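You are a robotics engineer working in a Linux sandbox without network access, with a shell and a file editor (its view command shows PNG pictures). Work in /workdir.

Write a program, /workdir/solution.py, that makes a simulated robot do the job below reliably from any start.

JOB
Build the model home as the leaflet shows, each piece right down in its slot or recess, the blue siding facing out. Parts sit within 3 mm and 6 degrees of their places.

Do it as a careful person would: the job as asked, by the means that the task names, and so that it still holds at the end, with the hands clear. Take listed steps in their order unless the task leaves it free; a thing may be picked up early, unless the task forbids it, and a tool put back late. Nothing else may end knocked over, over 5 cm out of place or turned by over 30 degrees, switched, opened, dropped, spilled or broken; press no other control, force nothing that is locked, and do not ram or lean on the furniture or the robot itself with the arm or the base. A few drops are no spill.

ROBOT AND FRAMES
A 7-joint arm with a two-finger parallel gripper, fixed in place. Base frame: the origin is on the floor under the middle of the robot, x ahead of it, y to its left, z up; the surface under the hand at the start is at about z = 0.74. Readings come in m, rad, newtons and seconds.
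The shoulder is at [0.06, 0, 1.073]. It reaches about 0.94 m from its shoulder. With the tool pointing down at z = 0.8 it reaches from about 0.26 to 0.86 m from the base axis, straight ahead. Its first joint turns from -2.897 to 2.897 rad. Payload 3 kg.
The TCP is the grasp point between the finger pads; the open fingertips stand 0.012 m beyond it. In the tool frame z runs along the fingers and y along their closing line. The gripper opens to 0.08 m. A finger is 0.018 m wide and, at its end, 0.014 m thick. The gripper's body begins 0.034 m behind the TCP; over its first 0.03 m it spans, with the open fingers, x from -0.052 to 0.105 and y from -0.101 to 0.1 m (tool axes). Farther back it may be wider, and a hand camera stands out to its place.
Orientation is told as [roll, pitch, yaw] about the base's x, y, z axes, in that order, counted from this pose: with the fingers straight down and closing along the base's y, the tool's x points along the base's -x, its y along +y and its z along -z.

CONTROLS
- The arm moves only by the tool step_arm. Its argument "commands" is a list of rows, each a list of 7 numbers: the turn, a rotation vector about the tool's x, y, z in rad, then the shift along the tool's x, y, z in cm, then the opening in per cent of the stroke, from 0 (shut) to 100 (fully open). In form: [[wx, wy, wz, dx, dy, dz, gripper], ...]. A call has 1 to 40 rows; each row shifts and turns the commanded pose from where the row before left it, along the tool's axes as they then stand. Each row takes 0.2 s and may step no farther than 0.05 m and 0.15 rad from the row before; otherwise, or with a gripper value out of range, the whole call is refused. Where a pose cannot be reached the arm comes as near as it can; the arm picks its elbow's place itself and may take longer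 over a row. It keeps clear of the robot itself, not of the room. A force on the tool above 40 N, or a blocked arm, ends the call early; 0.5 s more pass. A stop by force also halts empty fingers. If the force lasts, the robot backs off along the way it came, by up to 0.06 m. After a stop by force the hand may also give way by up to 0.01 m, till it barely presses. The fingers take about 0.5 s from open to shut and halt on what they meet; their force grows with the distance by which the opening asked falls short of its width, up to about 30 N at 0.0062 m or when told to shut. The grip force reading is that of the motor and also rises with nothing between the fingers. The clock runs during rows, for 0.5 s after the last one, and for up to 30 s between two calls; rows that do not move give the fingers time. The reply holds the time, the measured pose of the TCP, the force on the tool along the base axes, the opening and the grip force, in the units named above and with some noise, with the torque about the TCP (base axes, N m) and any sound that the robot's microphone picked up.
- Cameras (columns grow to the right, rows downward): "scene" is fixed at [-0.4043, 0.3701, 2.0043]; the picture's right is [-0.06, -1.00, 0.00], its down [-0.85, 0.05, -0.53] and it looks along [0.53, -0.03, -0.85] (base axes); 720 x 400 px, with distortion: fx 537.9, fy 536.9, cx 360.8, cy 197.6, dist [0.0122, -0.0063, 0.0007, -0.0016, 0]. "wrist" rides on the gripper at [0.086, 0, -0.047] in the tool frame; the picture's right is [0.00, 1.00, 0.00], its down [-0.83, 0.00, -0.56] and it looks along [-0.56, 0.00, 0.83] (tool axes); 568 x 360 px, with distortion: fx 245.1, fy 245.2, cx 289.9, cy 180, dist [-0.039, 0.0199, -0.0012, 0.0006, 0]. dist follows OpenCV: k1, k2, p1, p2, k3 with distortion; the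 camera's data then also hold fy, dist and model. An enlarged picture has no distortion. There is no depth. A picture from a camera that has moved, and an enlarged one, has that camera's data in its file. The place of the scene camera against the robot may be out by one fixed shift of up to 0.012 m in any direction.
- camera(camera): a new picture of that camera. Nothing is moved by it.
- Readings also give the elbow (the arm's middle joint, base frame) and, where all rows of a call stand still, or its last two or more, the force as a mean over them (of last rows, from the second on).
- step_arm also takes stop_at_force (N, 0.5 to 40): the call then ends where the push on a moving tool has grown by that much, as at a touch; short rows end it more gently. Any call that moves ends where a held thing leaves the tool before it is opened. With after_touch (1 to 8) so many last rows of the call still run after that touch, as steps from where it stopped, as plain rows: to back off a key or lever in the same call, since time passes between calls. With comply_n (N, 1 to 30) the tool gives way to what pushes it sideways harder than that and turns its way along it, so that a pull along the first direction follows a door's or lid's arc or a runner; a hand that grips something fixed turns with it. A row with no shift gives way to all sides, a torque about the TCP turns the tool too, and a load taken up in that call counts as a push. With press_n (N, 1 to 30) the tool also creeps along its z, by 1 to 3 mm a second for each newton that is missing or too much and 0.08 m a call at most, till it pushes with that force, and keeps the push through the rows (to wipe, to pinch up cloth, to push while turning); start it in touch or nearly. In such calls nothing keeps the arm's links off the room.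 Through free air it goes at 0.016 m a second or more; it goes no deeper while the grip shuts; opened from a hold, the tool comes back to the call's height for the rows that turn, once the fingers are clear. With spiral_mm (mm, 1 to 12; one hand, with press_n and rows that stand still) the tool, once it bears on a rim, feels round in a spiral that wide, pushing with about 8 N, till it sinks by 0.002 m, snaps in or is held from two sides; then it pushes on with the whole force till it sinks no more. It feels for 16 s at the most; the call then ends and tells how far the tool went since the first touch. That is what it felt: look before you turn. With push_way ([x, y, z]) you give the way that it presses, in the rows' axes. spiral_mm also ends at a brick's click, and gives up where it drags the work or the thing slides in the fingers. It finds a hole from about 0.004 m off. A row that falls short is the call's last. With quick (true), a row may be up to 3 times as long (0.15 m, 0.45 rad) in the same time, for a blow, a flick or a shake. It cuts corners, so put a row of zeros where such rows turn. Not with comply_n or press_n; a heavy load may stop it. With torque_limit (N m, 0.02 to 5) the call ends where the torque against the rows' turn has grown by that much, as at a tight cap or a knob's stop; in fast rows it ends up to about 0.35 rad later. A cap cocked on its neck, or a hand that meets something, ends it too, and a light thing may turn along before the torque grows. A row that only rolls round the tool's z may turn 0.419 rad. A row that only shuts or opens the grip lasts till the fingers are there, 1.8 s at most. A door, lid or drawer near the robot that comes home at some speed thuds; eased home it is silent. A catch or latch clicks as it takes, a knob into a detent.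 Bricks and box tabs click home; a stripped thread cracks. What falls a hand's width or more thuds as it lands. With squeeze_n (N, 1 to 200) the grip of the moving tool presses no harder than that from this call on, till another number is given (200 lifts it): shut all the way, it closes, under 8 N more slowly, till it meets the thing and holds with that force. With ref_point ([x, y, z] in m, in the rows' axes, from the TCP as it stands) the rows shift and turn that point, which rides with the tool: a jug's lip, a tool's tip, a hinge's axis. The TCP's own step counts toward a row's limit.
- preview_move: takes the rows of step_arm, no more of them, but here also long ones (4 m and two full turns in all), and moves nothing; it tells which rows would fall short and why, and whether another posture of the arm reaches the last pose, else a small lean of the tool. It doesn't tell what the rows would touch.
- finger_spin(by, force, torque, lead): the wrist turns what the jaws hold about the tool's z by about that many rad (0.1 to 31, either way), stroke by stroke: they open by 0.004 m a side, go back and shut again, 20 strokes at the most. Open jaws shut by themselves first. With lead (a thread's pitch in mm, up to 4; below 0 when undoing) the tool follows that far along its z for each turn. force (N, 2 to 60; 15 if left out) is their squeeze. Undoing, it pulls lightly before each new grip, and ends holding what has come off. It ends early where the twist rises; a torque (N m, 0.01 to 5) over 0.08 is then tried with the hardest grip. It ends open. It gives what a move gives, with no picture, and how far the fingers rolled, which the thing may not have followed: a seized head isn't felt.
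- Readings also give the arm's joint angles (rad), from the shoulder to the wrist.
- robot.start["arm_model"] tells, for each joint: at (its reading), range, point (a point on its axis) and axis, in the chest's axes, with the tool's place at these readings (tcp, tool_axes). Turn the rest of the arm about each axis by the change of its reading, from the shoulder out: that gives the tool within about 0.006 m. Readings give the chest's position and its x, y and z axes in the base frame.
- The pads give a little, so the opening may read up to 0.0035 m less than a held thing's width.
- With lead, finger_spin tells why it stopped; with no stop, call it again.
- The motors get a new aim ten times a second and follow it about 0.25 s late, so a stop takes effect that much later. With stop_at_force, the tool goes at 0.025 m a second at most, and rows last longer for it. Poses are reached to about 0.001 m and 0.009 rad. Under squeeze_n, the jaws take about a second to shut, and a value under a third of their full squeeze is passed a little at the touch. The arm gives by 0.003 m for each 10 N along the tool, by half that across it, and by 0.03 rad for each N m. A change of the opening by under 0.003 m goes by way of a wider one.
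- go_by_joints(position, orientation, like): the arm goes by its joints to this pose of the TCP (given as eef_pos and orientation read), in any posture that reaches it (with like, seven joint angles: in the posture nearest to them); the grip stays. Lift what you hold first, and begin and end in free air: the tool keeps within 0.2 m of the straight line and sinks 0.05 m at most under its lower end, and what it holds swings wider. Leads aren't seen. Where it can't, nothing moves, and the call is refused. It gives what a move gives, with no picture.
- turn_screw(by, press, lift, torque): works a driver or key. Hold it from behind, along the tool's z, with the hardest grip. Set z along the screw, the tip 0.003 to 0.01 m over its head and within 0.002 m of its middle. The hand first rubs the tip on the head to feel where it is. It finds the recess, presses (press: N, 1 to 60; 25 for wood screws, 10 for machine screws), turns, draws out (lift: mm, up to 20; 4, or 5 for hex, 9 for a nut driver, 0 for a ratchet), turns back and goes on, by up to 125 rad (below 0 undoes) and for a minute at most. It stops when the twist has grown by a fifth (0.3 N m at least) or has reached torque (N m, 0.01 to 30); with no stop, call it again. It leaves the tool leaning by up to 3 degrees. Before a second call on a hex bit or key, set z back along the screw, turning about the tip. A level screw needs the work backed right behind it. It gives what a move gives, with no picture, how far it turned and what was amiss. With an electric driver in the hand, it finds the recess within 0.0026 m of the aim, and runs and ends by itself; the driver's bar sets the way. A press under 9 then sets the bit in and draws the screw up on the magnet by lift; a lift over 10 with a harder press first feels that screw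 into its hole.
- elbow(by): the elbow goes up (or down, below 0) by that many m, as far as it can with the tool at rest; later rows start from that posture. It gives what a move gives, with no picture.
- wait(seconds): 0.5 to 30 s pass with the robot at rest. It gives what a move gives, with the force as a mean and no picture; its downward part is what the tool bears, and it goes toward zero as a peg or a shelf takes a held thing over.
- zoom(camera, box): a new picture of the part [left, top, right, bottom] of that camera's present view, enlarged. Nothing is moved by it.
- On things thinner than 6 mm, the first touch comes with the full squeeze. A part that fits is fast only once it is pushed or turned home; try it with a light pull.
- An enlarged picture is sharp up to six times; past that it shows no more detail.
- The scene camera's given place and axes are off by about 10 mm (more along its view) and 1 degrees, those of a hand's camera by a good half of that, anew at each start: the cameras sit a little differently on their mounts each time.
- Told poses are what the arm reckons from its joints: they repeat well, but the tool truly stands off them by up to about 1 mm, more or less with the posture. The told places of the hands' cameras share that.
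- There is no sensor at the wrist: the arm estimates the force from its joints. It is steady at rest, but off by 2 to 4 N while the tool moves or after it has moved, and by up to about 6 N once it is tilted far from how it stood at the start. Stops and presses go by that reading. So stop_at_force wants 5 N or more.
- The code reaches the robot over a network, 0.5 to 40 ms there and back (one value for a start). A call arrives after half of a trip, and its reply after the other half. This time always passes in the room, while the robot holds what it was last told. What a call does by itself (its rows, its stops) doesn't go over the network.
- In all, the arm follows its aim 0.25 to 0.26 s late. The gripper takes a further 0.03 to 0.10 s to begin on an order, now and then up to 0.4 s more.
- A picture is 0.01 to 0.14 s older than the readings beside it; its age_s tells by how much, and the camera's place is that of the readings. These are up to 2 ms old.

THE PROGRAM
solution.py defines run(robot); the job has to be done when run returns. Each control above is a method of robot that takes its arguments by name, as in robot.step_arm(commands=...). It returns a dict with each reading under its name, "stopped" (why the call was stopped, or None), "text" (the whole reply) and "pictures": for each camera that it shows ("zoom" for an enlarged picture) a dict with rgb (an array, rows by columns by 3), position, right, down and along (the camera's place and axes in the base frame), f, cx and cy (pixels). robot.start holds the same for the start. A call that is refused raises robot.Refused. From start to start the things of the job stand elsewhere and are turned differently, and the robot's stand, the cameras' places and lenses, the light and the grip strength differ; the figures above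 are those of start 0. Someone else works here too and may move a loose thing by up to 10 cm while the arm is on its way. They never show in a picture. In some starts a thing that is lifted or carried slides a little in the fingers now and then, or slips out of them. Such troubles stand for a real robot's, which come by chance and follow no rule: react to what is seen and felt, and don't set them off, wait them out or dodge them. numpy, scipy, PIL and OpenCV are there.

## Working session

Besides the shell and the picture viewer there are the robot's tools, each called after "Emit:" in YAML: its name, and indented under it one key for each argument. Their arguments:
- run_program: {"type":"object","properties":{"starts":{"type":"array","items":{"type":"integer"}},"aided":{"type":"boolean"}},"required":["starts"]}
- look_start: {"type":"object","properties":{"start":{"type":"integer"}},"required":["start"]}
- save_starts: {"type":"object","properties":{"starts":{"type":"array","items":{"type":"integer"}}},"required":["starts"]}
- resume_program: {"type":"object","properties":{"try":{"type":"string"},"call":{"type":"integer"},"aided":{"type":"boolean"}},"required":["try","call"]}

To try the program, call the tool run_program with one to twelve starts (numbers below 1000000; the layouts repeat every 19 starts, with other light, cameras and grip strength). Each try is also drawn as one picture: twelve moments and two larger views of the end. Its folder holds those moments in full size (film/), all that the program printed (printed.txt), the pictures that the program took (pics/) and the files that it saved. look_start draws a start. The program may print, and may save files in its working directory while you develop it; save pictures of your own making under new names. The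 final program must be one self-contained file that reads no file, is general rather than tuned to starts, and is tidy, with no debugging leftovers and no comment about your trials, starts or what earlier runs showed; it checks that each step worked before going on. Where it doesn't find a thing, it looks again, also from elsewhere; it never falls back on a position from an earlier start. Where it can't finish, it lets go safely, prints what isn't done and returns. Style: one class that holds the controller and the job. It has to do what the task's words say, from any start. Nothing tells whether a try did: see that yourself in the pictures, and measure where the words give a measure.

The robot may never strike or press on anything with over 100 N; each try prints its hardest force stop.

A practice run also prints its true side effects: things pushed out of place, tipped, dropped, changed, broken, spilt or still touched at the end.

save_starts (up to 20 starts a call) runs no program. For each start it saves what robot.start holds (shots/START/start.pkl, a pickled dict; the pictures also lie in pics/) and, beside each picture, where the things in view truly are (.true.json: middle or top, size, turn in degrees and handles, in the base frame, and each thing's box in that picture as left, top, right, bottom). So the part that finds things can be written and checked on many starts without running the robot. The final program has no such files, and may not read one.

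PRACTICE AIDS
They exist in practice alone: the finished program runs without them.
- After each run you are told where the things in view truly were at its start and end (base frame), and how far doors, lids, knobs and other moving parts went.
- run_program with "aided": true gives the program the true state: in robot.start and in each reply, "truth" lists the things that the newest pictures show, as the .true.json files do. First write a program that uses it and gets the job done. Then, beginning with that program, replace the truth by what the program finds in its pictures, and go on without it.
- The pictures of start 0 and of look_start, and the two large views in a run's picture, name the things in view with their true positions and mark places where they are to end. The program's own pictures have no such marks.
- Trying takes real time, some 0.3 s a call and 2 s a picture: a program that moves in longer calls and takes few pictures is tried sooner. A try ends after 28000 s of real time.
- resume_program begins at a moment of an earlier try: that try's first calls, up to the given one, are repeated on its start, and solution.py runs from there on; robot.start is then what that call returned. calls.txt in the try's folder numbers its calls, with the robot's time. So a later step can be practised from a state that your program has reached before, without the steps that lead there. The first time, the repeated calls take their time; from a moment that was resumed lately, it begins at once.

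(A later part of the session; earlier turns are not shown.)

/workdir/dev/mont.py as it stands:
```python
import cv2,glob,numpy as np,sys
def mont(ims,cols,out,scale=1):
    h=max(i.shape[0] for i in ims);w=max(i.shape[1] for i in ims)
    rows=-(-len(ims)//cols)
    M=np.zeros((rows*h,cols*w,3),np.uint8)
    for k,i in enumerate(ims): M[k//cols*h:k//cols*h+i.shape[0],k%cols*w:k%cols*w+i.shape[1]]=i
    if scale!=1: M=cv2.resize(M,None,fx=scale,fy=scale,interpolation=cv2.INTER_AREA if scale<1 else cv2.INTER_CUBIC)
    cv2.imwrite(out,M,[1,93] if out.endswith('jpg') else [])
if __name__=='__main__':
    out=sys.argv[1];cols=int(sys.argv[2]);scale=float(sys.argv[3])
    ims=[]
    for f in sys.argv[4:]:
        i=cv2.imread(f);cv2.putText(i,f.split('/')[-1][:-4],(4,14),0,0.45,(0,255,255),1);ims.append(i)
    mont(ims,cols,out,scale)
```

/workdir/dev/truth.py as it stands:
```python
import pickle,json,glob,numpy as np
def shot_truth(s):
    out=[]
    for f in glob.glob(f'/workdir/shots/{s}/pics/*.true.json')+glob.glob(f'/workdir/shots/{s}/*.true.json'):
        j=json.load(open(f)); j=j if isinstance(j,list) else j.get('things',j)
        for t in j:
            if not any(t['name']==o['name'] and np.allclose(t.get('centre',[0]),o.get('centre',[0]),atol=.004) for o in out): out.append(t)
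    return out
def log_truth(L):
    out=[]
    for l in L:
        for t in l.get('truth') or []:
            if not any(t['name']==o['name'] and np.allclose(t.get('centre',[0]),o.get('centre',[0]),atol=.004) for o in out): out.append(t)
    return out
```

```bash
cd /workdir; sed -n 1,420p dev/src/50_builder.py
```

```text
# ---------------------------------------------------------------- the controller and the job

LINK_RADIUS = 62.0
ROOMY = 9.0
CLEAR, SURE, LIKELY = 1.65, 1.4, 1.15

# The doubt in a pose's three shifts and three turns.
ON_TABLE = (4, 4, 0.6, 0.004, 0.004, 0.1)
ANYHOW = (3, 3, 3, 0.1, 0.1, 0.1)
AS_EXAMINED = (1, 1, 0.1, 0.002, 0.002, 0.02)
AS_SIGHTED = (1, 1, 0.6, 0.0015, 0.0015, 0.005)
IN_FINGERS = (0.8, 0.7, 2.5, 0.004, 0.04, 0.006)

# Where to try a piece's place, one time after another: along and across the finger pads.
FEELERS = ((0, 0), (-0.8, 0), (1.3, 0.9), (-1.3, -0.9), (1.3, -0.9), (-1.3, 0.9), (3, 0), (-3, 0))
HOVER = 90.0


class Setback(Exception):
    """A step did not work out and has to be tried anew."""


class Impasse(Exception):
    """The job cannot be finished."""


def no_plan():
    return Record(merit=-np.inf, hold=None, rest=None)


class Builder:
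    """Moves the arm, keeps track of where everything is and builds the home."""

    def __init__(self, robot):
        self.robot = robot
        self.arm = arm_from(robot.start)
        self.read(robot.start)
        self.aim, self.opening = self.tool, 80.0
        self.wrist = robot.start['pictures']['wrist']
        self.told_mount = inverse(self.tool) @ self.told_pose(self.wrist)
        self.mount, self.bias = np.eye(4), np.zeros(3)
        self.white = np.float32([-0.06, 0.06, 5.28])
        self.plot = self.rack = self.leaflet = self.table_top = self.table_room = None
        self.house, self.plot_lost = PLOT, False
        self.held = self.grip = self.traced = self.held_width = None
        self.pieces = [Record(step=step, name=name, body=SHAPES[name], home=home, aside=aside, slot=None,
                              pose=None, refuge=None, guesses=[], trail=[], tried=[], placed=False)
                       for step, (name, home, aside) in enumerate(BUILD)]
        for name, slot in IN_RACK:
            next(piece for piece in self.pieces if piece.name == name and piece.slot is None).slot = slot

    # ------------------------------------------------------------ moving

    def read(self, reply):
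        self.tool = twist(1000 * np.array(reply['eef_pos']))
        self.tool[:3, :3] = Rotation.from_euler('xyz', reply['orientation']).as_matrix() * (-1, 1, -1)
        self.joints = np.array(reply['joint angles'])
        self.width = 1000 * reply['width']
        self.force = np.array(reply['force'])
        self.stopped = reply['stopped']

    def rows(self, commands, **options):
        """Runs rows of a turn and a shift in mm, with the present opening."""
        commands = [[*map(float, row[:3]), *(float(mm) / 10 for mm in row[3:]), self.opening / 0.8] for row in commands]
        self.read(self.robot.step_arm(commands=commands, **options))

    def glide(self, goal, pace=25.0, **options):
        """Moves the tool straight to a pose, so many mm a row. True if nothing stopped it."""
        way, turn = (goal - self.aim)[:3, 3], turn_of(inverse(self.aim) @ goal)
        count = int(np.clip(np.ceil(max(np.linalg.norm(way) / pace, np.linalg.norm(turn) / 0.1)), 1, 39))
        commands = [[*turn / count, *way / count @ (self.aim @ twist(turn=turn * k / count))[:3, :3]] for k in range(count)]
        self.rows(commands + [[0] * 6], **options)
        if not self.stopped:
            self.aim = goal
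        elif options and np.linalg.norm(turn) < 0.02:
            self.aim = at(*unit(way) * (unit(way) @ (self.tool - goal)[:3, 3])) @ goal
        else:
            self.aim = self.tool
        return not self.stopped

    def reach(self, goal, pace=25.0):
        """Glides through free air and takes out any miss beyond the arm's own coarseness."""
        for _ in range(3):
            if not self.glide(goal, pace):
                return False
            miss = (goal - self.tool)[:3, 3]
            if np.hypot(*miss[:2]) < 1.0 and abs(miss[2]) < 1.5 and np.linalg.norm(turn_of(inverse(goal) @ self.tool)) < 0.012:
                return True
            self.aim = self.tool
        return np.linalg.norm(miss) < 3.0

    def set_fingers(self, opening):
        self.opening = float(np.clip(opening, 0, 80))
        self.rows([[0] * 6] * 2)

    def hop(self, joints):
        """Goes to a posture by the joints, or else straight to its tool pose."""
        goal = forward(self.arm, joints)[0]
        angles = Rotation.from_matrix(goal[:3, :3] * (-1, 1, -1)).as_euler('xyz')
        try:
            self.read(self.robot.go_by_joints(position=(goal[:3, 3] / 1000).tolist(), orientation=angles.tolist(),
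                                              like=joints.tolist()))
            self.aim = self.tool if self.stopped else goal
            return not self.stopped
        except self.robot.Refused:
            return self.reach(goal)

    def obstacles(self, without=None, ahead=False):
        """Everything known to stand on the table, as (shape, pose) pairs; ahead: at that piece's turn."""
        things = [(PLOT, self.plot), (RACK, self.rack), self.leaflet or (None, None)]
        things += [(piece.body, self.plot @ piece.home if piece.placed or (ahead and piece.step < without.step) else piece.pose)
                   for piece in self.pieces if piece is not without and piece is not self.held]
        return [thing for thing in things if thing[1] is not None]

    def room(self, joints, obstacles):
        """How much room the hand, what it holds and the forearm have in a posture."""
        tool = forward(self.arm, joints)[0]
        points = [PALM.hull[::3], fingers(round(max(self.opening, self.width))).hull[::6]]
        if self.held:
            points.append(apply(self.grip, self.held.body.hull[::2]))
        return min(clearance(apply(tool, np.concatenate(points)), obstacles),
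                   clearance(link_points(self.arm, joints), obstacles, 60 + LINK_RADIUS) - LINK_RADIUS)

    def routes(self, goal):
        """Ways to a pose, the lowest and most direct first: a pose to rise to, and postures to pass from there."""
        final, lowest = posture(self.arm, goal), min(self.aim[2, 3], goal[2, 3])
        rises = (0, 15, 30, 50, 70, 95, 120, 150, 190, 240, 300, 380) if final is not None else ()
        for inward, rise in itertools.product((0, 100, 200), rises):
            start, end = (at(z=max(lowest + rise - pose[2, 3], 0)) @ pose for pose in (self.aim, goal))
            first, last = settle(self.arm, start, self.joints), settle(self.arm, end, final)
            if first is None:
                start, first = self.aim, self.joints
            stops = [first, last]
            if inward and last is not None:
                middle = forward(self.arm, (first + last) / 2)[0]
                way = 0.7 * UP - unit((middle[:3, 3] - SHOULDER) * (1, 1, 0))
                stops.insert(1, settle(self.arm, at(*inward * way) @ middle, (first + last) / 2))
            if all(joints is not None for joints in stops):
                yield start, stops

    def travel(self, goal):
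        """Brings the tool to a pose: up as far as need be, across by the joints, and down."""
        obstacles, best = self.obstacles() + [TABLE_TOP], (0, None, None)
        for start, stops in self.routes(goal):
            room = min(self.room(joints, obstacles) for joints in stepping(stops, 0.05))
            best = best_of([best, (room - 0.5 * len(stops), start, stops)])
            if room > 22:
                break
        room, start, stops = best
        if room < 5:
            raise Setback('there is no free way for the arm')
        arrived = start[2, 3] - self.aim[2, 3] < 1 or self.glide(start)
        for joints in stepping(stops, (0.6, 0.5, 1, 0.7, 1, 1, 2.2))[1:]:
            arrived = arrived and self.hop(joints)
        if not (arrived and (np.allclose(self.aim[:3, 3], goal[:3, 3], atol=0.5) or self.reach(goal))):
            raise Setback(f'the arm was stopped on its way ({self.stopped})')

    # ------------------------------------------------------------ looking

    @staticmethod
    def told_pose(picture):
        pose = twist(1000 * np.array(picture['position']))
        pose[:3, :3] = Rotation.from_matrix(np.array([picture[k] for k in ('right', 'down', 'along')]).T).as_matrix()
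        return pose

    def place_camera(self, view):
        """Gives a view its camera's and tool's pose as they are best known."""
        view.told = at(*-self.bias) @ view.reported
        view.camera, view.tool = view.told @ self.mount, view.told @ inverse(self.told_mount)
        view.screens = [(fingers(round(view.width), 3), view.tool), (PALM_ALONE, view.tool)]
        view.white = self.white
        return view

    def photograph(self, box):
        picture = self.robot.zoom(camera='wrist', box=[float(side) for side in box])['pictures']['zoom']
        rgb = np.ascontiguousarray(picture['rgb'][..., :3])
        return self.place_camera(Record(
            rgb=rgb, image=np.log(np.float32(rgb) + 25), focal=picture['f'], maps={}, width=self.width,
            centre=np.array([picture['cx'], picture['cy']]), reported=self.told_pose(picture), reading=self.tool))

    def look(self, points, margin=10.0):
        """A picture enlarged on some points, with so many mm around them."""
        lens = Record(camera=self.tool @ self.told_mount @ self.mount, focal=self.wrist['f'],
                      centre=np.array([self.wrist['cx'], self.wrist['cy']]))
        size = np.array(self.wrist['rgb'].shape[1::-1], float)
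        pixels, spare = project(lens, points), margin * scale(lens, points.mean(0))
        low, high = np.clip(pixels.min(0) - spare, 0, size), np.clip(pixels.max(0) + spare, 0, size)
        half = size / 2 * np.clip(((high - low) / size).max(), 0.2, 1)
        middle = np.clip((low + high) / 2, half, size - half)
        return self.photograph([*(middle - half), *(middle + half)])

    def vantage(self, point, distance, yaw, tilt=0.0, slant=0.42):
        """The tool pose that puts the camera so far from a point, which it sees this far off the fingers' line."""
        pose = hand_pose((0, 0, 0), yaw, tilt)
        eye = (self.told_mount @ self.mount)[:3, 3]
        return at(*(point - apply(pose, eye + distance * np.array([-np.sin(slant), 0, np.cos(slant)])))) @ pose

    def go_and_face(self, point, distance, yaws, tilts=(0.0, 0.2, -0.2, 0.4, 0.6), slant=0.42):
        """Goes to the first free vantage on a point among some yaws; returns that yaw, or None."""
        obstacles = self.obstacles() + [TABLE_TOP]
        for farther, yaw, tilt in itertools.product((0, 70, 150), yaws, tilts):
            goal = self.vantage(point, distance + farther, yaw, tilt, slant)
            joints = posture(self.arm, goal)
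            if joints is not None and self.room(joints, obstacles) > 30:
                self.travel(goal)
                return yaw
        return None

    def survey(self, offset=0.0):
        """Pictures of all the table within reach, from high up."""
        self.set_fingers(80)
        angles = np.radians([-40, -10, 20, 50, 80]) + offset
        if heading(self.tool[:3, 3]) > angles.mean():
            angles = angles[::-1]
        views = []
        self.reach(at(z=max(0, TABLE + 400 - self.aim[2, 3])) @ self.aim)
        for angle in angles:
            self.travel(hand_pose(polar(430, angle, TABLE + 460), angle, -0.2))
            views += [self.photograph((142, top, 426, top + 180)) for top in (0, 140)]
        return views

    def free_spots(self, others, spacing, middle=(400, 100), reach=900):
        """Spots on the table around a point, within the arm's reach and beside the other things."""
        spots = np.array([*middle[:2], TABLE]) + lattice(reach, spacing)
        spots = spots[charted(self.table_top, spots) & (np.linalg.norm((spots - SHOULDER)[:, :2], axis=1) < 980)]
        for other, pose in others:
            local = apply(inverse(pose), spots)[:, :2]
            spots = spots[~((local > other.low[:2] - 5) & (local < other.high[:2] + 5)).all(1)]
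        return spots

    def grounded(self, spots):
        """The points on the table, the plot or the rack that lie under some spots."""
        spots = spots * (1, 1, 0) + TABLE * UP
        for body, pose in filter(is_fixture, self.obstacles()):
            for level in (LAWN, RACK_TOP, FLOOR):
                probes = apply(inverse(pose), spots) * (1, 1, 0) + (level - 0.5) * UP
                spots[gaps(body.planes, probes).min(1) < 0, 2] = TABLE + level
        return spots

    def search_table(self, body, poses, views, others, *area, anywhere=False):
        """The distinct poses in which the views may show a body beside the others, the likeliest first.

        The body is looked for on the table; anywhere means on the plot and the rack as well.
        """
        spots = self.free_spots([thing for thing in others if not (anywhere and is_fixture(thing))], 1.5 * grain(body), *area)
        found = []
        for score, pose in search(body, poses, views, [], self.grounded(spots) if anywhere else spots):
            distinct = all(apart(body.middle, pose, other) > 25 for other in found)
            if score > 0.3 and distinct and (anywhere or clearance(apply(pose, body.hull), filter(is_fixture, others)) > -2):
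                found.append(pose)
        return found

    def look_around(self, pose, body):
        """A picture from high up of a body and of all the places to which it may have been moved."""
        middle, reach = apply(pose, body.middle), 110 + body.radius
        self.go_and_face(middle, 380, heading(middle) + np.array([0, 0.8, -0.8]))
        return self.look(middle + lattice(reach, reach), 0)

    def find_plot(self, views):
        """Finds the plot, and on it learns how the camera really sits on the hand."""
        for guess in self.search_table(PLOT, turns(PLOT), views, [])[:2]:
            middle, close = apply(guess, (0, 0, FLOOR)), []
            angle = heading(middle)
            self.note('guess', None, guess, clearest(PLOT, guess, views, 1), '')
            pairs = self.find_leaflet(angle)
            for turn, tilt, slant, aside in ((-1.5, 0, 0.45, 0), (0, -0.15, 0.7, -70), (0, 0.5, 0.4, 0),
                                             (0, -0.15, 0.7, 70), (1.5, 0, 0.45, 0)):
                point = middle + aside * np.array([-np.sin(angle), np.cos(angle), 0])
                if self.go_and_face(point, 290, [angle + k * turn for k in (1, 0.7, 0.4)], [tilt], slant) is not None:
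                    close.append(self.look(middle + lattice(110, 110), 0))
            self.learn_told_mount(views + close)
            mount, plot, used = calibrate([self.place_camera(v) for v in close + clearest(PLOT, guess, views, 2)], guess)
            self.note('calibrate', None, plot, close, used)
            if used >= 4:
                self.mount, self.plot = mount, standing(plot)
                self.leaflet = leaning_board(triangulate(*map(self.place_camera, pairs)), angle) or self.leaflet
                return True
        return False

    def learn_told_mount(self, views):
        """Relates the camera's told poses, which are the finer ones, to the tool's readings."""
        slopes = np.concatenate([np.c_[view.reading[:3, :3], np.eye(3)] for view in views])
        offsets = np.concatenate([(view.reported - view.reading)[:3, 3] for view in views])
        shift, self.bias = np.linalg.lstsq(slopes, offsets, rcond=None)[0].reshape(2, 3)
        turn = Rotation.from_matrix([(inverse(view.reading) @ view.reported)[:3, :3] for view in views]).mean()
        self.told_mount = twist(shift, turn.as_rotvec())

    def find_leaflet(self, angle):
        """Measures the leaflet's stand, the one tall thing near the plot, from a pair of pictures."""
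        self.leaflet = None
        for tilt, radius in ((0.45, 480), (0.3, 580)):
            pair = []
            for side in (-45, 45):
                self.travel(hand_pose(polar(radius, angle + side / radius, TABLE + 430), angle, tilt))
                pair.append(self.photograph((85, 20, 483, 272)))
            self.leaflet = leaning_board(triangulate(*pair), angle)
            if self.leaflet:
                break
        return pair

    def find_pieces(self, views):
        """Gives the rack and every piece its likeliest places in the survey."""
        for rack in self.search_rack(views)[:1]:
            self.put_rack(rack)
        for name in ('roof', 'bed', 'tree', 'porch', 'sofa', 'steps', 'bathtub', 'kitchen counter'):
            for piece in (piece for piece in self.pieces if piece.name == name):
                piece.pose, *piece.guesses = self.search_piece(piece, views)[:3] or [None]

    def search_rack(self, views, *area):
        body = assembled(RACK, [(piece.body, piece.slot) for piece in self.pieces if piece.slot is not None], 8)
        poses = self.search_table(body, turns(body), views, [(PLOT, self.plot)], *area)[:2]
        return [pose @ at(yaw=flip) for pose in poses for flip in (0, np.pi)]

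    def put_rack(self, rack):
        self.rack = rack
        for piece in self.pieces:
            if piece.slot is not None:
                piece.pose = rack @ piece.slot

    def search_piece(self, piece, views, *area, fallen=False):
        return self.search_table(piece.body, attitudes(piece.name, fallen), views, self.obstacles(piece), *area, anywhere=fallen)

    def sightings(self, piece, views, *area):
        """The poses in which the views may show a piece: in its rack, standing on the table, or fallen."""
        for rack in self.search_rack(views, *area)[:3] if piece.slot is not None else ():
            self.put_rack(rack)
            yield piece.pose
        if not piece.trail:
            yield from self.search_piece(piece, views, *area)[:3]
        if piece.trail or not area:
            yield from self.search_piece(piece, views, *area, fallen=True)[:3]

    def likely_poses(self, piece):
        """Where a piece may be: where it was, near there or along the way it was carried, as surveyed, or anywhere."""
        last = piece.pose
        if last is not None:
            yield last
            for pose in piece.trail or [last if piece.slot is None else self.rack]:
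                view = self.look_around(pose, piece.body if piece.slot is None else RACK)
                yield from self.sightings(piece, [view], pose[:3, 3], 130)
        yield from piece.guesses
        yield from self.sightings(piece, self.survey(0.26))

    def view_twice(self, body, pose, screens):
        """Close pictures of a body from two sides on which little hides it."""
        middle, skin, distance, views = apply(pose, body.middle), apply(pose, body.skin[::5]), 190 + 0.6 * body.radius, []

        def drawback(yaw):
            eye = (self.vantage(middle, distance, yaw) @ self.told_mount)[:3, 3]
            unseen = np.any([hidden(*screen, eye, skin) for screen in screens], 0).mean()
            return abs(wrap(yaw - heading(middle))) + 6 * unseen

        yaws = sorted(yaw_of(pose) + QUARTER * np.arange(4), key=drawback)
        for _ in range(2):
            taken = self.go_and_face(middle, distance, yaws)
            if taken is not None:
                views.append(self.look(apply(pose, body.corners), 20))
                yaws = [yaw for yaw in yaws if abs(np.sin(yaw - taken)) > 0.6] + [taken + 0.5, taken - 0.5]
        return views

    def match(self, piece, guess, views, screens):
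        """How surely the views show a piece near a guessed pose, and its pose in them.

        Unless it clearly stands as guessed, it is also tried on its other sides and leaning.
        """
        body, middle = piece.body, apply(guess, piece.body.middle)

        def judged(pose, play, doubt):
            pose = fit(body, pose, views, screens, play, reaches=(1.5, 1.2, 0.9, 0.9))
            return likeness(body, pose, views, screens) - doubt, pose

        flips = [guess] + ([] if piece.name in LIKE_TURNS else [swivelled(guess, middle, np.pi * UP)])
        matches = [judged(climb(body, pose, views, screens, 3, 0.7), ON_TABLE, 0) for pose in flips]
        if best_of(matches)[0] < CLEAR:
            if piece.name in SMALL:
                found = search(body, attitudes(piece.name, True), views, screens, self.grounded(middle + lattice(24, 4)))
                matches += [judged(climb(body, pose, views, screens, 1.5, 0.7), ON_TABLE, 0.05) for _, pose in found[:6]]
            for pose in (guess, best_of(matches)[1]):
                matches.append(judged(climb(body, pose, views, screens, 2.8, 0.7, 3, pose[:3, :3].T), ANYHOW, 0.08))
        self.note('examine', piece, best_of(matches)[1], views, ' '.join('%.2f' % m[0] for m in matches))
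        return best_of(matches)

    def examine(self, piece, guess):
        """Takes a close look at where a piece may be; returns how surely it is there, and its pose."""
        screens = self.obstacles(piece)
        views = self.view_twice(piece.body, guess, screens)
        return self.match(piece, guess, views, screens) if views else (0, guess)

    def note(self, *what):
        pass

    def locate(self, piece):
        """Makes sure of where a piece is, going through its likely poses until one is beyond doubt."""
        best, seen, middle = (0, None), [], piece.body.middle
        for guess in self.likely_poses(piece):
            if all(apart(piece.body.corners, guess, other) > 5 for other in seen):
                merit, pose = self.examine(piece, guess)
                if merit > 0.9 and apart(middle, pose, guess) > 15:
                    merit, pose = self.examine(piece, pose)
                seen.append(pose)
                best = best_of([best, (merit, pose)])
                if merit > (LIKELY if apart(middle, pose, self.plot @ piece.home) < 8 else SURE):
                    break
        if best[0] < LIKELY:
            raise Impasse(f'the {piece.name} was not found')
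        piece.pose, piece.trail = best[1], []

    def sight_plot(self):
        """Corrects the plot's pose from a picture; False if that shows the plot to be elsewhere."""
        view, start = self.look(apply(self.plot, self.house.corners), 0), self.plot
        screens = [(piece.body, view.tool @ self.grip if piece is self.held else piece.pose)
                   for piece in self.pieces if not piece.placed and piece.pose is not None]
        if visible_edges(self.house, start, view, screens).weights.sum() < 25:
            return True
        matches = []
        for guess, doubt in ((start, 0), (climb(self.house, start, [view], screens, 3, 0.75), 0.08)):
            pose = fit(self.house, guess, [view], screens, AS_SIGHTED, reaches=(1.8, 1.2, 0.9, 0.9))
            matches.append((support(self.house, pose, [view], screens, least=25) - doubt, pose))
        merit, pose = best_of(matches)
        self.note('plot', None, pose, [view], ' '.join('%.2f' % m[0] for m in matches))
```

```bash
cd /workdir; sed -n 421,900p dev/src/50_builder.py; cat dev/core.py
```

```text
        if merit > 0.4:
            self.plot = standing(pose)
        return merit > 0.4

    def find_plot_again(self):
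        """Finds the plot at or near where it was."""
        last, beside = self.plot, [self.leaflet] if self.leaflet else []
        moved_to = self.search_table(self.house, turns(PLOT), [self.look_around(last, PLOT)], beside, last[:3, 3], 130)
        for self.plot in moved_to[:2] + [last]:
            middle = apply(self.plot, self.house.middle)
            if self.go_and_face(middle, 300, heading(middle) + np.array([0, 0.8, -0.8])) is not None and self.sight_plot():
                return
        raise Impasse('the plot was not found again')

    def pads(self):
        """A frame in the tool's, at the held piece's middle: along the finger pads, across them and up."""
        frame = at(*apply(self.grip, self.held.body.middle))
        along = unit(np.cross((0, 1, 0), UP @ self.tool[:3, :3]))
        frame[:3, :3] = np.c_[along, (0, 1, 0), np.cross(along, (0, 1, 0))]
        return frame

    def sight_held(self):
        """Checks that the piece is still held, sees how it lies across the pads and follows a slide down them."""
        self.check_grip()
        body, screens = self.held.body, self.obstacles()
        points = apply(self.grip, body.hull)
        view = self.look(apply(self.tool, points[points[:, 0] < 85]), 11)
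        slide = slide_since(self.traced, view, screens) if self.traced else 0
        self.grip = at(*-slide * UP @ view.tool[:3, :3]) @ self.grip
        pose, frame = view.tool @ self.grip, view.tool @ self.pads()
        seen = fit(body, pose, [view], screens, IN_FINGERS, frame, reaches=(1.8, 1.4, 1.0, 0.7, 0.7))
        share = support(body, seen, [view], screens, 0.5)
        self.note('held', self.held, seen, [view], '%.2f' % share)
        if slide:
            self.note('slid', self.held, seen, [], round(slide, 1))
        if share > 0.42:
            self.grip = nudged(self.grip, self.pads(), step_to(pose, seen, frame) * (0, 1, 0, 0, 0, 1))
        if slide or not self.traced:
            self.traced = trace(body, seen, view, screens)

    # ------------------------------------------------------------ picking and placing

    def shaft(self, tool):
        """Postures at a tool pose and well above it; none if the arm can't move between the two."""
        high = posture(self.arm, at(z=HOVER) @ tool)
        low = None if high is None else settle(self.arm, at(z=-4) @ tool, high)
        return [] if low is None or abs(low - high).max() > 1 else [low, high]

    def ease(self, tool, opening, obstacles, in_place=False):
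        """How freely the open hand stands at a pose, about in mm; 18 is ample."""
        palm = apply(tool, PALM.hull)
        height = palm[:, 2].min() - TABLE
        around = min(clearance(palm, obstacles, 20), 4 + height / 2 if height > 3.5 else 0)
        if not charted(self.table_room, palm[palm[:, 2] < TABLE + 25]).all():
            around = min(around, max(around / 2, 3))
        beside = [thing for thing in obstacles if not (in_place and thing[0] is PLOT)]
        return min(around, 3 * clearance(apply(tool, fingers(round(opening)).hull[::2]), beside, 6), 18)

    def plan_carry(self, piece, start, end, obstacles, ways=None):
        """The best hold on a piece that leaves the hand free and within reach at a start, an end, or both."""
        lying = start is not None and start[2, 2] < 0.7
        count, plans = 1 if start is None or lying else LIKE_TURNS.get(piece.name, 1), []
        for hold in ways or (lying_holds(piece.body, start) if lying else holds(piece.name)):
            there = 18 if end is None else self.ease(end @ hold.pose, hold.width + 7, obstacles, True)
            for like in [at(yaw=2 * np.pi * turn / count) for turn in range(count)] if there > 2.5 else ():
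                tools = [pose @ turn @ hold.pose for pose, turn in ((start, like), (end, np.eye(4))) if pose is not None]
                here = 18 if start is None else self.ease(tools[0], hold.opening, obstacles)
                if here > 2.5:
                    failures = sum(abs(tools[0] - other)[:3].max(0) @ (1, 1, 1, 0.02) < 0.7 for other in piece.tried)
                    merit = min(here, there) + 0.2 * (here + there) - hold.cost - 8 * failures
                    plans.append(Record(merit=merit, hold=hold, like=like, tools=tools, rest=None))
        best = no_plan()
        for plan in sorted(plans, key=lambda plan: -plan.merit):
            if plan.merit < best.merit:
                break
            ends = [joints for tool in plan.tools for joints in self.shaft(tool)]
            if len(ends) == 2 * len(plan.tools):
                plan.merit -= 0.5 * abs(ends[0][6] - ends[-2][6]) + 10 * max(0, 0.9 - min(joints[3] for joints in ends))
                free = min(clearance(link_points(self.arm, joints), obstacles, 80) for joints in ends) > LINK_RADIUS + 5
                if free and plan.merit > best.merit:
                    best = plan
        return best

    def plan_onward(self, piece, side, frame, obstacles, ways=None):
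        """The carry for a piece that rests on a side in a frame: to its place if it is upright, else a tip upward."""
        if not side:
            return self.plan_carry(piece, frame, self.plot @ piece.home, obstacles, ways)
        hold, leaning = tipping(piece.name, side)
        plan = self.plan_carry(piece, frame @ resting_poses(piece.name)[side], frame @ leaning, obstacles, [hold])
        plan.rest = frame @ leaning
        return plan

    def rests(self, piece, obstacles):
        """A few open spots on the table where a piece can be set down."""
        spots = self.free_spots(obstacles, 13)
        spots = spots[charted(self.table_room, spots) > piece.body.radius + 8]
        radius = np.linalg.norm((spots - SHOULDER)[:, :2], axis=1)
        room = np.array([clearance(spot[None] + 10 * UP, obstacles, 130) for spot in spots])
        chosen = []
        for i in np.argsort(0.25 * abs(radius - 540) - room):
            if len(chosen) < 5 and room[i] > piece.body.radius + 8 and all(np.linalg.norm(spots[i] - c) > 60 for c in chosen):
                chosen.append(spots[i])
        return chosen

    def plan_rest(self, piece):
        """How to move a piece to a rest from which it can well be carried on when its turn comes.

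        Where no hold fits it squarely, one that is askew will do: the fingers turn the piece as they shut.
        """
        now, then, side = self.obstacles(piece), self.obstacles(piece, ahead=True), self.footing(piece)[0]
        for skew in (0, 0.3, -0.3, 0.6, -0.6)[:5 if side else 3]:
            start = swivelled(piece.pose, apply(piece.pose, piece.body.middle), skew * UP)
            first = self.plan_carry(piece, start, None, now)
            if first.hold:
                break
        last, best, bar = self.plan_carry(piece, None, self.plot @ piece.home, then), no_plan(), -np.inf
        for spot in self.rests(piece, now + then) if first.hold and last.hold else ():
            for frame in (at(*spot, turn * np.pi / 6) for turn in range(12)):
                onward, rest = self.plan_onward(piece, side, frame, then, [last.hold]), frame @ resting_poses(piece.name)[side]
                plan = self.plan_carry(piece, start, rest, now, [first.hold]) if onward.hold else onward
                if plan.merit + onward.merit > bar:
                    best, bar = plan, plan.merit + onward.merit
                    best.rest, best.merit = rest, min(plan.merit, onward.merit)
                    best.like = inverse(piece.pose) @ start @ plan.like
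        return best

    def plan(self, piece):
        """How to carry a piece on: directly, or by way of a rest if it isn't level or that gives much more room."""
        (side, frame), obstacles = self.footing(piece), self.obstacles(piece)
        if piece.name in WALLS:
            return self.plan_onward(piece, side, piece.pose, obstacles)
        plan = no_plan() if frame is None else self.plan_onward(piece, side, frame, obstacles)
        if plan.merit < ROOMY:
            detour = self.plan_rest(piece)
            plan = detour if detour.merit > plan.merit + (1.5 if side else 5) else plan
        return plan

    def hemmed_in(self, piece):
        """Whether a piece will be much harder to take hold of at its turn than it is now."""
        then = self.plan_carry(piece, piece.pose, None, self.obstacles(piece, ahead=True)).merit
        return then < ROOMY and self.plan_carry(piece, piece.pose, None, self.obstacles(piece)).merit > then + 5

    def blocker(self, piece):
        """A loose piece that keeps the hand from this one, if there is any."""
        loose = [other for other in self.pieces[piece.step + 1:] if other.name not in WALLS and other.pose is not None]
        for other in sorted(loose, key=lambda other: apart(np.zeros(3), other.pose, piece.pose))[:3]:
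            obstacles = [thing for thing in self.obstacles(piece) if thing[1] is not other.pose]
            if self.plan_carry(piece, piece.pose, None, obstacles).hold:
                return other
        return None

    @staticmethod
    def footing(piece):
        """The side on which a piece rests, and the frame on the table or in the rack in which it does.

        There is no such frame if the piece leans or lies on something else.
        """
        poses = resting_poses(piece.name)
        side = int(np.argmax([pose[2, :3] @ piece.pose[2, :3] for pose in poses]))
        frame, level = piece.pose @ inverse(poses[side]), TABLE + RACK_FLOOR * (piece.name in WALLS)
        return side, standing(frame, level) if abs(frame[2, 3] - level) < 3.5 and frame[2, 2] > 0.995 else None

    def pick(self, piece, plan):
        """Takes a piece up, and checks that it is between the fingers."""
        body, hold, (side, frame) = piece.body, plan.hold, self.footing(piece)
        if hold is None:
            raise Setback('there is no way to take hold of it')
        if frame is not None:
            piece.pose = frame @ resting_poses(piece.name)[side]
        grasp = piece.pose @ plan.like @ hold.pose
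        piece.tried.append(grasp)
        rise = apply(piece.pose, body.corners)[:, 2].max() - apply(grasp, fingers(0).corners)[:, 2].min()
        self.travel(at(z=rise + 25) @ grasp)
        self.set_fingers(hold.opening)
        view, screens = self.look(apply(piece.pose, body.corners)), self.obstacles(piece)
        pose = fit(body, piece.pose, [view], screens, AS_EXAMINED, reaches=(1.8, 1.5, 1.2, 0.9, 0.9))
        share = support(body, pose, [view], screens, 0.9)
        self.note('pick', piece, pose, [view], '%.2f merit %.1f tilt %.2f side %d%s final %s' % (share, plan.merit, np.arccos(-grasp[2, 2]), side, '?' * (frame is None), plan.rest is None))
        if share < 0.48:
            raise Setback('it has moved')
        piece.pose, grasp = pose, pose @ plan.like @ hold.pose
        if not (self.reach(at(z=rise + 8) @ grasp) and self.glide(grasp, 4, stop_at_force=8)):
            self.glide(at(z=rise + 25) @ self.aim)
            raise Setback('the hand met something')
        self.set_fingers(0)
        self.note('grasp', piece, pose, [], round(self.width, 1))
        if not -3.5 < self.width - hold.width < 1.5:
            self.set_fingers(hold.opening)
            self.glide(at(z=rise + 25) @ self.aim)
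            raise Setback('the fingers missed it')
        off = inverse(self.tool) @ grasp
        self.held, self.held_width, self.traced, piece.slot = piece, self.width, None, None
        self.grip = twist(off[:3, 3] * (1, 0, 1), turn_of(off) * (0, 1, 0)) @ inverse(hold.pose)
        if frame is not None:
            piece.refuge = pose @ plan.like
        elif plan.rest is not None:
            piece.refuge = plan.rest
        piece.pose = pose @ plan.like
        self.sight_held()
        self.glide(at(z=18) @ self.aim, 4)
        self.check_grip()

    def dropped(self):
        return self.width < self.held_width - 2.5

    def check_grip(self):
        if self.dropped():
            raise Setback('it slipped out of the fingers')

    def over(self, place, rise, shift=(0, 0)):
        """The tool pose that has the held piece so high above a place, shifted along and across the pads."""
        tool = at(z=rise) @ place @ inverse(self.grip)
        return at(*(tool @ self.pads())[:3, :2] @ shift) @ tool

    def height_over(self, place):
        return (self.tool @ self.grip - place)[2, 3]

    def take_aim(self):
        """Looks at the held piece and at the plot below it."""
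        self.sight_held()
        if not self.sight_plot():
            self.plot_lost = True
            raise Setback('the plot has been moved')

    def push_down(self, place, force):
        """Lowers the held piece gently till it bears on something; returns its height over the place."""
        self.glide(at(z=-self.height_over(place) - 2 - force / 3) @ self.aim, 0.7, stop_at_force=force)
        self.note('down', self.held, self.tool @ self.grip, [], '%.1f %s' % (self.height_over(place), bool(self.stopped)))
        self.check_grip()
        return self.height_over(place)

    def gauge(self, floor):
        """Stands a held wall on a floor for a moment, which levels it and tells how low it hangs."""
        self.reach(self.over(floor, 10), 4)
        height = self.push_down(floor, 6)
        self.note('gauge', self.held, self.tool @ self.grip, [], round(height, 1))
        if abs(height) > 1:
            self.grip = at(*-height * UP @ self.tool[:3, :3]) @ self.grip
        self.glide(at(z=5) @ self.aim, 3)

    def slide_in(self, place, depth, shift, aside):
        """Dips one corner of a wall's tab into its slot, draws it to the slot's end and lowers the rest."""
        half = foot(self.held.body)[:, 0].max()
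        way = 1 if aside @ place[:2, 0] + 0.5 * shift[0] >= 0 else -1
        tipped = twist((way * half, 0, 0), (0, way * (0.02 + 3.5 / half), 0)) @ at(-way * half)
        entry, end = (place @ at(way * k * (1.7 + half / 80 + 0.6 * abs(shift[0]))) @ tipped for k in (-1.1, 0.7))
        self.reach(self.over(entry, depth + 3, (0, shift[1])), 3)
        self.note('entry', self.held, self.tool @ self.grip, [], shift)
        if self.glide(self.over(entry, depth - 4.5, (0, shift[1])), 0.7, stop_at_force=6):
            self.glide(self.over(end, depth - 4.5), 0.7, stop_at_force=6)
            self.note('end', self.held, self.tool @ self.grip, [], '%s %s' % (bool(self.stopped), self.force))
            drawn = inverse(place @ tipped) @ self.tool @ self.grip
            self.glide(self.over(place @ at(drawn[0, 3] - 0.5 * way), depth - 6), 0.7, stop_at_force=8)

    def feel_in(self, place, depth, shift):
        """Lowers the held piece onto its place. On the rim, one that stands firmly feels round for the opening."""
        self.reach(self.over(place, depth + 3, shift), 3)
        self.note('entry', self.held, self.tool @ self.grip, [], shift)
        if self.push_down(place, 5) > 0.3 * depth and self.held.name not in WALLS | {'tree'}:
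            self.rows([[0] * 6] * 2, press_n=10, spiral_mm=3, push_way=(-UP @ self.tool[:3, :3]).tolist())
            self.aim = self.tool
            self.note('spiral', self.held, self.tool @ self.grip, [], '%.1f %s' % (self.height_over(place), self.force))

    def insert(self, place, depth, aside, take_aim):
        """Brings the held piece down into a place, which is asked for anew after each look.

        After some tries, partly in will do: let go, the piece settles or can be gripped afresh.
        """
        wall, long = self.held.name in WALLS, self.held.body.radius > 120
        for attempt, shift in enumerate(FEELERS):
            take_aim()
            if wall and not attempt:
                self.gauge(at(*aside, depth) @ place())
            if wall and (attempt or long):
                self.slide_in(place(), depth, shift, aside)
            else:
                self.feel_in(place(), depth, shift)
            if self.height_over(place()) < depth - 0.5 and self.push_down(place(), 12) < (0.3 if attempt < 3 else 0.7) * depth:
                return
            self.glide(at(z=max(depth + 8 - self.height_over(place()), 3)) @ self.aim, 3)
        raise Setback('it does not go into its place')

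    def place(self):
        """Sets the held piece down in its place and lets go."""
        piece = self.held
        depth, aside = DEPTHS[piece.name], self.plot[:2, :2] @ piece.aside
        rise = min(max(self.house.high[2] - piece.home[2, 3], depth) + 24, HOVER)
        self.travel(self.over(at(*aside) @ self.plot @ piece.home, rise))
        self.take_aim()
        approach = at(*aside) @ self.plot @ piece.home
        self.reach(self.over(approach, rise))
        if not self.glide(self.over(approach, depth + 14), 5, stop_at_force=8):
            self.check_grip()
            raise Setback('it met something above its place')
        self.insert(lambda: self.plot @ piece.home, depth, aside, self.take_aim)
        self.let_go()

    def seated(self, piece):
        """Whether a piece, as just seen, is right down in its place and the right way round."""
        if apart(piece.body.middle, piece.pose, self.plot @ piece.home) > 20:
            return False
        self.sight_plot()
        off, like = inverse(self.plot @ piece.home) @ piece.pose, LIKE_TURNS.get(piece.name, 1)
        lift, shift = apply(off, foot(piece.body))[:, 2].max(), np.linalg.norm(off[:2, 3])
        self.note('inspect', piece, piece.pose, [], 'lift %.1f shift %.1f tilt %.1f' % (lift, shift, np.degrees(np.arccos(off[2, 2]))))
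        return lift < 2.7 and shift < 3 and off[2, 2] > 0.996 and abs(wrap(like * yaw_of(off))) < 0.3 * like

    def set_down(self, place):
        """Stands the held piece on the table or back in the rack, and lets go."""
        self.travel(self.over(place, 35))
        if self.held.name in WALLS:
            self.insert(lambda: place, RACK_TOP - RACK_FLOOR, 6 * place[:2, 1], self.sight_held)
            self.held.slot = inverse(self.rack) @ place
        else:
            self.sight_held()
            self.reach(self.over(place, 16), 5)
            self.push_down(place, 8)
        self.let_go()

    def let_go(self):
        piece, self.held = self.held, None
        piece.pose = self.tool @ self.grip
        rise = apply(piece.pose, piece.body.corners)[:, 2].max() - apply(self.tool, fingers(0).corners)[:, 2].min()
        self.glide(at(z=min(self.tool[2, 3] - self.aim[2, 3], 4)) @ self.aim)
        self.set_fingers(self.held_width + 8)
        self.glide(at(z=rise + 25) @ self.aim, 8)

    def recover(self):
        """After a setback: notes where a lost piece may have fallen or puts a held one back, and finds a moved plot."""
        piece = self.held
        if piece:
            self.glide(at(z=30) @ self.aim, 6)
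            if self.dropped():
                start, end = piece.pose, self.tool @ self.grip
                count = int(np.linalg.norm((end - start)[:2, 3]) / 160 + 1.5)
                piece.trail = [at(*spot, yaw_of(end)) for spot in self.grounded(np.linspace(end[:3, 3], start[:3, 3], count))]
                piece.pose, piece.guesses, self.held = piece.trail[0], [start], None
            else:
                self.set_down(piece.pose if piece.refuge is None else piece.refuge)
        if self.plot_lost:
            self.find_plot_again()
            self.plot_lost = False

    # ------------------------------------------------------------ the job

    def get_bearings(self):
        """Finds the table, the plot, the leaflet and the pieces."""
        for offset in (0.0, 0.26):
            views = self.survey(offset)
            self.white = np.float32(np.median(table_tones(views), 0))
            self.table_top, self.table_room = chart_table([self.place_camera(view) for view in views])
            if self.find_plot(views):
                self.table_top, self.table_room = chart_table([self.place_camera(view) for view in views])
                return self.find_pieces(views)
        raise Impasse('the plot was not found')

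    def move_aside(self, piece):
        """Moves a piece to a rest where it will be easy to take hold of. True once that is done."""
        plan = self.plan_rest(piece)
        if plan.hold:
            self.pick(piece, plan)
            self.set_down(plan.rest)
        return True

    def install(self, piece):
        """Takes a piece one carry further toward its place. True once it is seen to sit there."""
        if self.seated(piece):
            piece.placed = True
            self.house = assembled(PLOT, [(other.body, other.home) for other in self.pieces if other.placed], 5)
            return True
        plan = self.plan(piece)
        blocker = None if plan.hold else self.blocker(piece)
        if blocker:
            self.persist(self.move_aside, blocker)
        else:
            self.pick(piece, plan)
            if plan.rest is None:
                self.place()
            else:
                self.set_down(plan.rest)
        return False

    def persist(self, step, piece):
        """Looks at a piece and does a step with it, again and again till the step says that it is done."""
        for _ in range(12):
            try:
                self.recover()
                self.locate(piece)
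                if step(piece):
                    return
            except Setback as setback:
                print(f'{piece.name}: {setback}')
        raise Impasse(f'the {piece.name} could not be put in its place')

    def build(self):
        """Puts all pieces in place in the leaflet's order. What the walls would hem in is moved before they go up."""
        self.get_bearings()
        first_wall = next(piece for piece in self.pieces if piece.name in WALLS)
        for piece in self.pieces:
            for later in self.pieces[piece.step:] if piece is first_wall else ():
                if later.name not in WALLS and later.pose is not None and self.hemmed_in(later):
                    self.persist(self.move_aside, later)
            self.persist(self.install, piece)

    def retire(self):
        """Puts down what is still held, takes the hand clear and says what isn't done."""
        if self.held:
            try:
                self.plot_lost = False
                self.recover()
            except Setback:
                self.glide(at(z=TABLE - self.aim[2, 3]) @ self.aim, 15, stop_at_force=6)
                self.let_go()
        self.glide(at(z=max(0, TABLE + 260 - self.aim[2, 3])) @ self.aim)
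        missing = [piece.name for piece in self.pieces if not piece.placed]
        print('Not in place: ' + ', '.join(missing) if missing else 'The model home is built.')


def run(robot):
    builder = Builder(robot)
    try:
        builder.build()
    except (Impasse, Setback) as trouble:
        print(f'Stopped: {trouble}')
    finally:
        builder.retire()
import glob,os,pickle,sys
for f in sorted(glob.glob('/workdir/dev/src/[0-8]*.py')): exec(compile(open(f).read(),f,'exec'))
sys.path.insert(0,'/workdir/dev')
from mont import mont
from truth import log_truth
np.set_printoptions(suppress=True,linewidth=200,precision=2)
def eefpose(r):
    P=np.eye(4);P[:3,:3]=Rotation.from_euler('xyz',r['orientation']).as_matrix()@np.diag([-1.,1,-1]);P[:3,3]=1000*np.array(r['eef_pos']);return P
def oldview(l,white=np.zeros(3,np.float32)):
    c=l['pic'];P=np.eye(4);P[:3,:3]=Rotation.from_matrix(np.array([c['right'],c['down'],c['along']]).T).as_matrix();P[:3,3]=1000*c['position']
    tool=eefpose(l['r'])
    return Record(rgb=c['rgb'],image=np.log(np.float32(c['rgb'])+25),focal=c['f'],centre=np.array([c['cx'],c['cy']]),told=P,camera=P,tool=tool,screens=[(fingers(round(1000*l['r']['width']),3),tool)],maps={},white=white,tag=l['tag'])
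def overlay(v,items,screens=[],k=1):
    im=cv2.resize(v.rgb[:,:,::-1],None,fx=k,fy=k,interpolation=cv2.INTER_CUBIC)
    for b,p in items:
        e=visible_edges(b,p,v,screens)
        for q,w in zip(e.pixels,e.weights): cv2.circle(im,tuple(int(x) for x in ((q+.5)*k-.5)*16),14,(255,0,255) if w==1 else (0,255,255),-1,cv2.LINE_AA,4)
    return im
def tpose(t,z=TABLE): return at(1000*t['centre'][0],1000*t['centre'][1],z,np.radians(t['yaw']))
def table_white(views):
    t=np.concatenate([log_colours(v.rgb[::6,::6]).reshape(-1,3) for v in views])
    t=t[(t[:,2]>4.7)&(abs(t[:,0]+.08)<.17)&(abs(t[:,1]-.06)<.14)]
    return np.float32(np.median(t,0))
def load(s):
    L=pickle.load(open(f'/workdir/runs/009_start{s}/log.pkl','rb'));T=log_truth(L)
    V=[oldview(l) for l in L if 'pic' in l];w=table_white([v for v in V if v.tag=='survey'])
    for v in V: v.white=w
    return V,T
STARTS=[19,20,22,24,25,27,28,32,33,34,35,37]
def loadrun(d):
    d=glob.glob(f'/workdir/runs/{d}*')[0];L=pickle.load(open(d+'/log.pkl','rb'));V=[]
    for v in L['views']:
        v=Record(**v);v.rgb=np.ascontiguousarray(cv2.imdecode(v.png,1)[...,::-1]);v.maps={};v.image=np.log(np.float32(v.rgb)+25)
        v.screens=[(fingers(round(v.width),3),v.tool),(PALM_ALONE,v.tool)];V.append(v)
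    return L,V
def screens_of(e,V,own=False):
    s=[(PLOT,e['plot'])]*(e['kind']!='plot')+[(RACK,e['rack'])]+[(SHAPES[n],p) for n,p,me in e['things'] if p is not None and not me]
    if e['held'] and e['kind']=='plot': s.append((SHAPES[e['held']],V[e['views'][0]].tool@e['grip']))
    return s
def shownotes(d,pick,out='/workdir/dev/a.jpg',cols=4,k=.8):
    L,V=loadrun(d);ims=[]
    for e in L['log']:
        if e['views'] and pick(e):
            for i in e['views']:
                im=overlay(V[i],[(SHAPES.get(e['name'],PLOT),e['pose'])],screens_of(e,V));cv2.putText(im,f"#{V[i].n} {e['kind']} {e['name']}",(4,16),0,.55,(0,255,255),2);ims.append(im)
    if out: mont(ims,cols,out,k)
    return ims
def rebuild(d,n,cls=None):
    """A Builder in the state of the last log entry up to call n."""
    L=pickle.load(open(glob.glob(f'/workdir/runs/{d}*')[0]+'/log.pkl','rb'))
    st=pickle.load(open(glob.glob(f'/workdir/runs/{d}*')[0]+'/start.pkl','rb')) if os.path.exists(glob.glob(f'/workdir/runs/{d}*')[0]+'/start.pkl') else pickle.load(open(f"/workdir/shots/{int(d.split('start')[1])%19}/start.pkl",'rb'))
    B=(cls or Builder)(Record(start=st));e=[e for e in L['log'] if e['n']<=n][-1]
    B.mount,B.told_mount,B.bias,B.white=L['mount'],L['told_mount'],L['bias'],L['white'];B.table_top,B.table_room=L['charts']
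    B.leaflet=L['leaflet'] and (Record(**L['leaflet'][0]),L['leaflet'][1]);B.plot,B.rack=e['plot'],e['rack'];B.tool,B.aim,B.grip=e['tool'],e['aim'],e['grip']
    for p,q in zip(B.pieces,e['poses']):
        p.pose=q;p.placed=p.step in e['placed']
        if p.placed: p.slot=None
    if e['held']: B.held=B.pieces[e['step']] if e['step'] is not None else None
    B.house=assembled(PLOT,[(o.body,o.home) for o in B.pieces if o.placed],5);B.joints=posture(B.arm,B.tool)
    return B,e,L
def plan_map(B,extra=[]):
    im=np.where(B.table_top,200,90).astype(np.uint8);im[B.table_room>0]=235
    im=cv2.cvtColor(cv2.resize(im,None,fx=2.5,fy=2.5,interpolation=cv2.INTER_NEAREST),cv2.COLOR_GRAY2BGR)
    px=lambda p:np.int32((p[...,1::-1]+CHART_REACH)/2)
    for b,p in B.obstacles()+extra:
        for s in b.solids: cv2.polylines(im,[cv2.convexHull(px(apply(p,np.concatenate(s.faces[:2]))))],True,(0,0,200),1)
    cv2.circle(im,tuple(int(v) for v in px(SHOULDER)),5,(255,0,0),-1);cv2.circle(im,tuple(int(v) for v in px(SHOULDER)),400,(255,0,0),1)
    return im[::-1,::-1][:600,100:800].copy()
```

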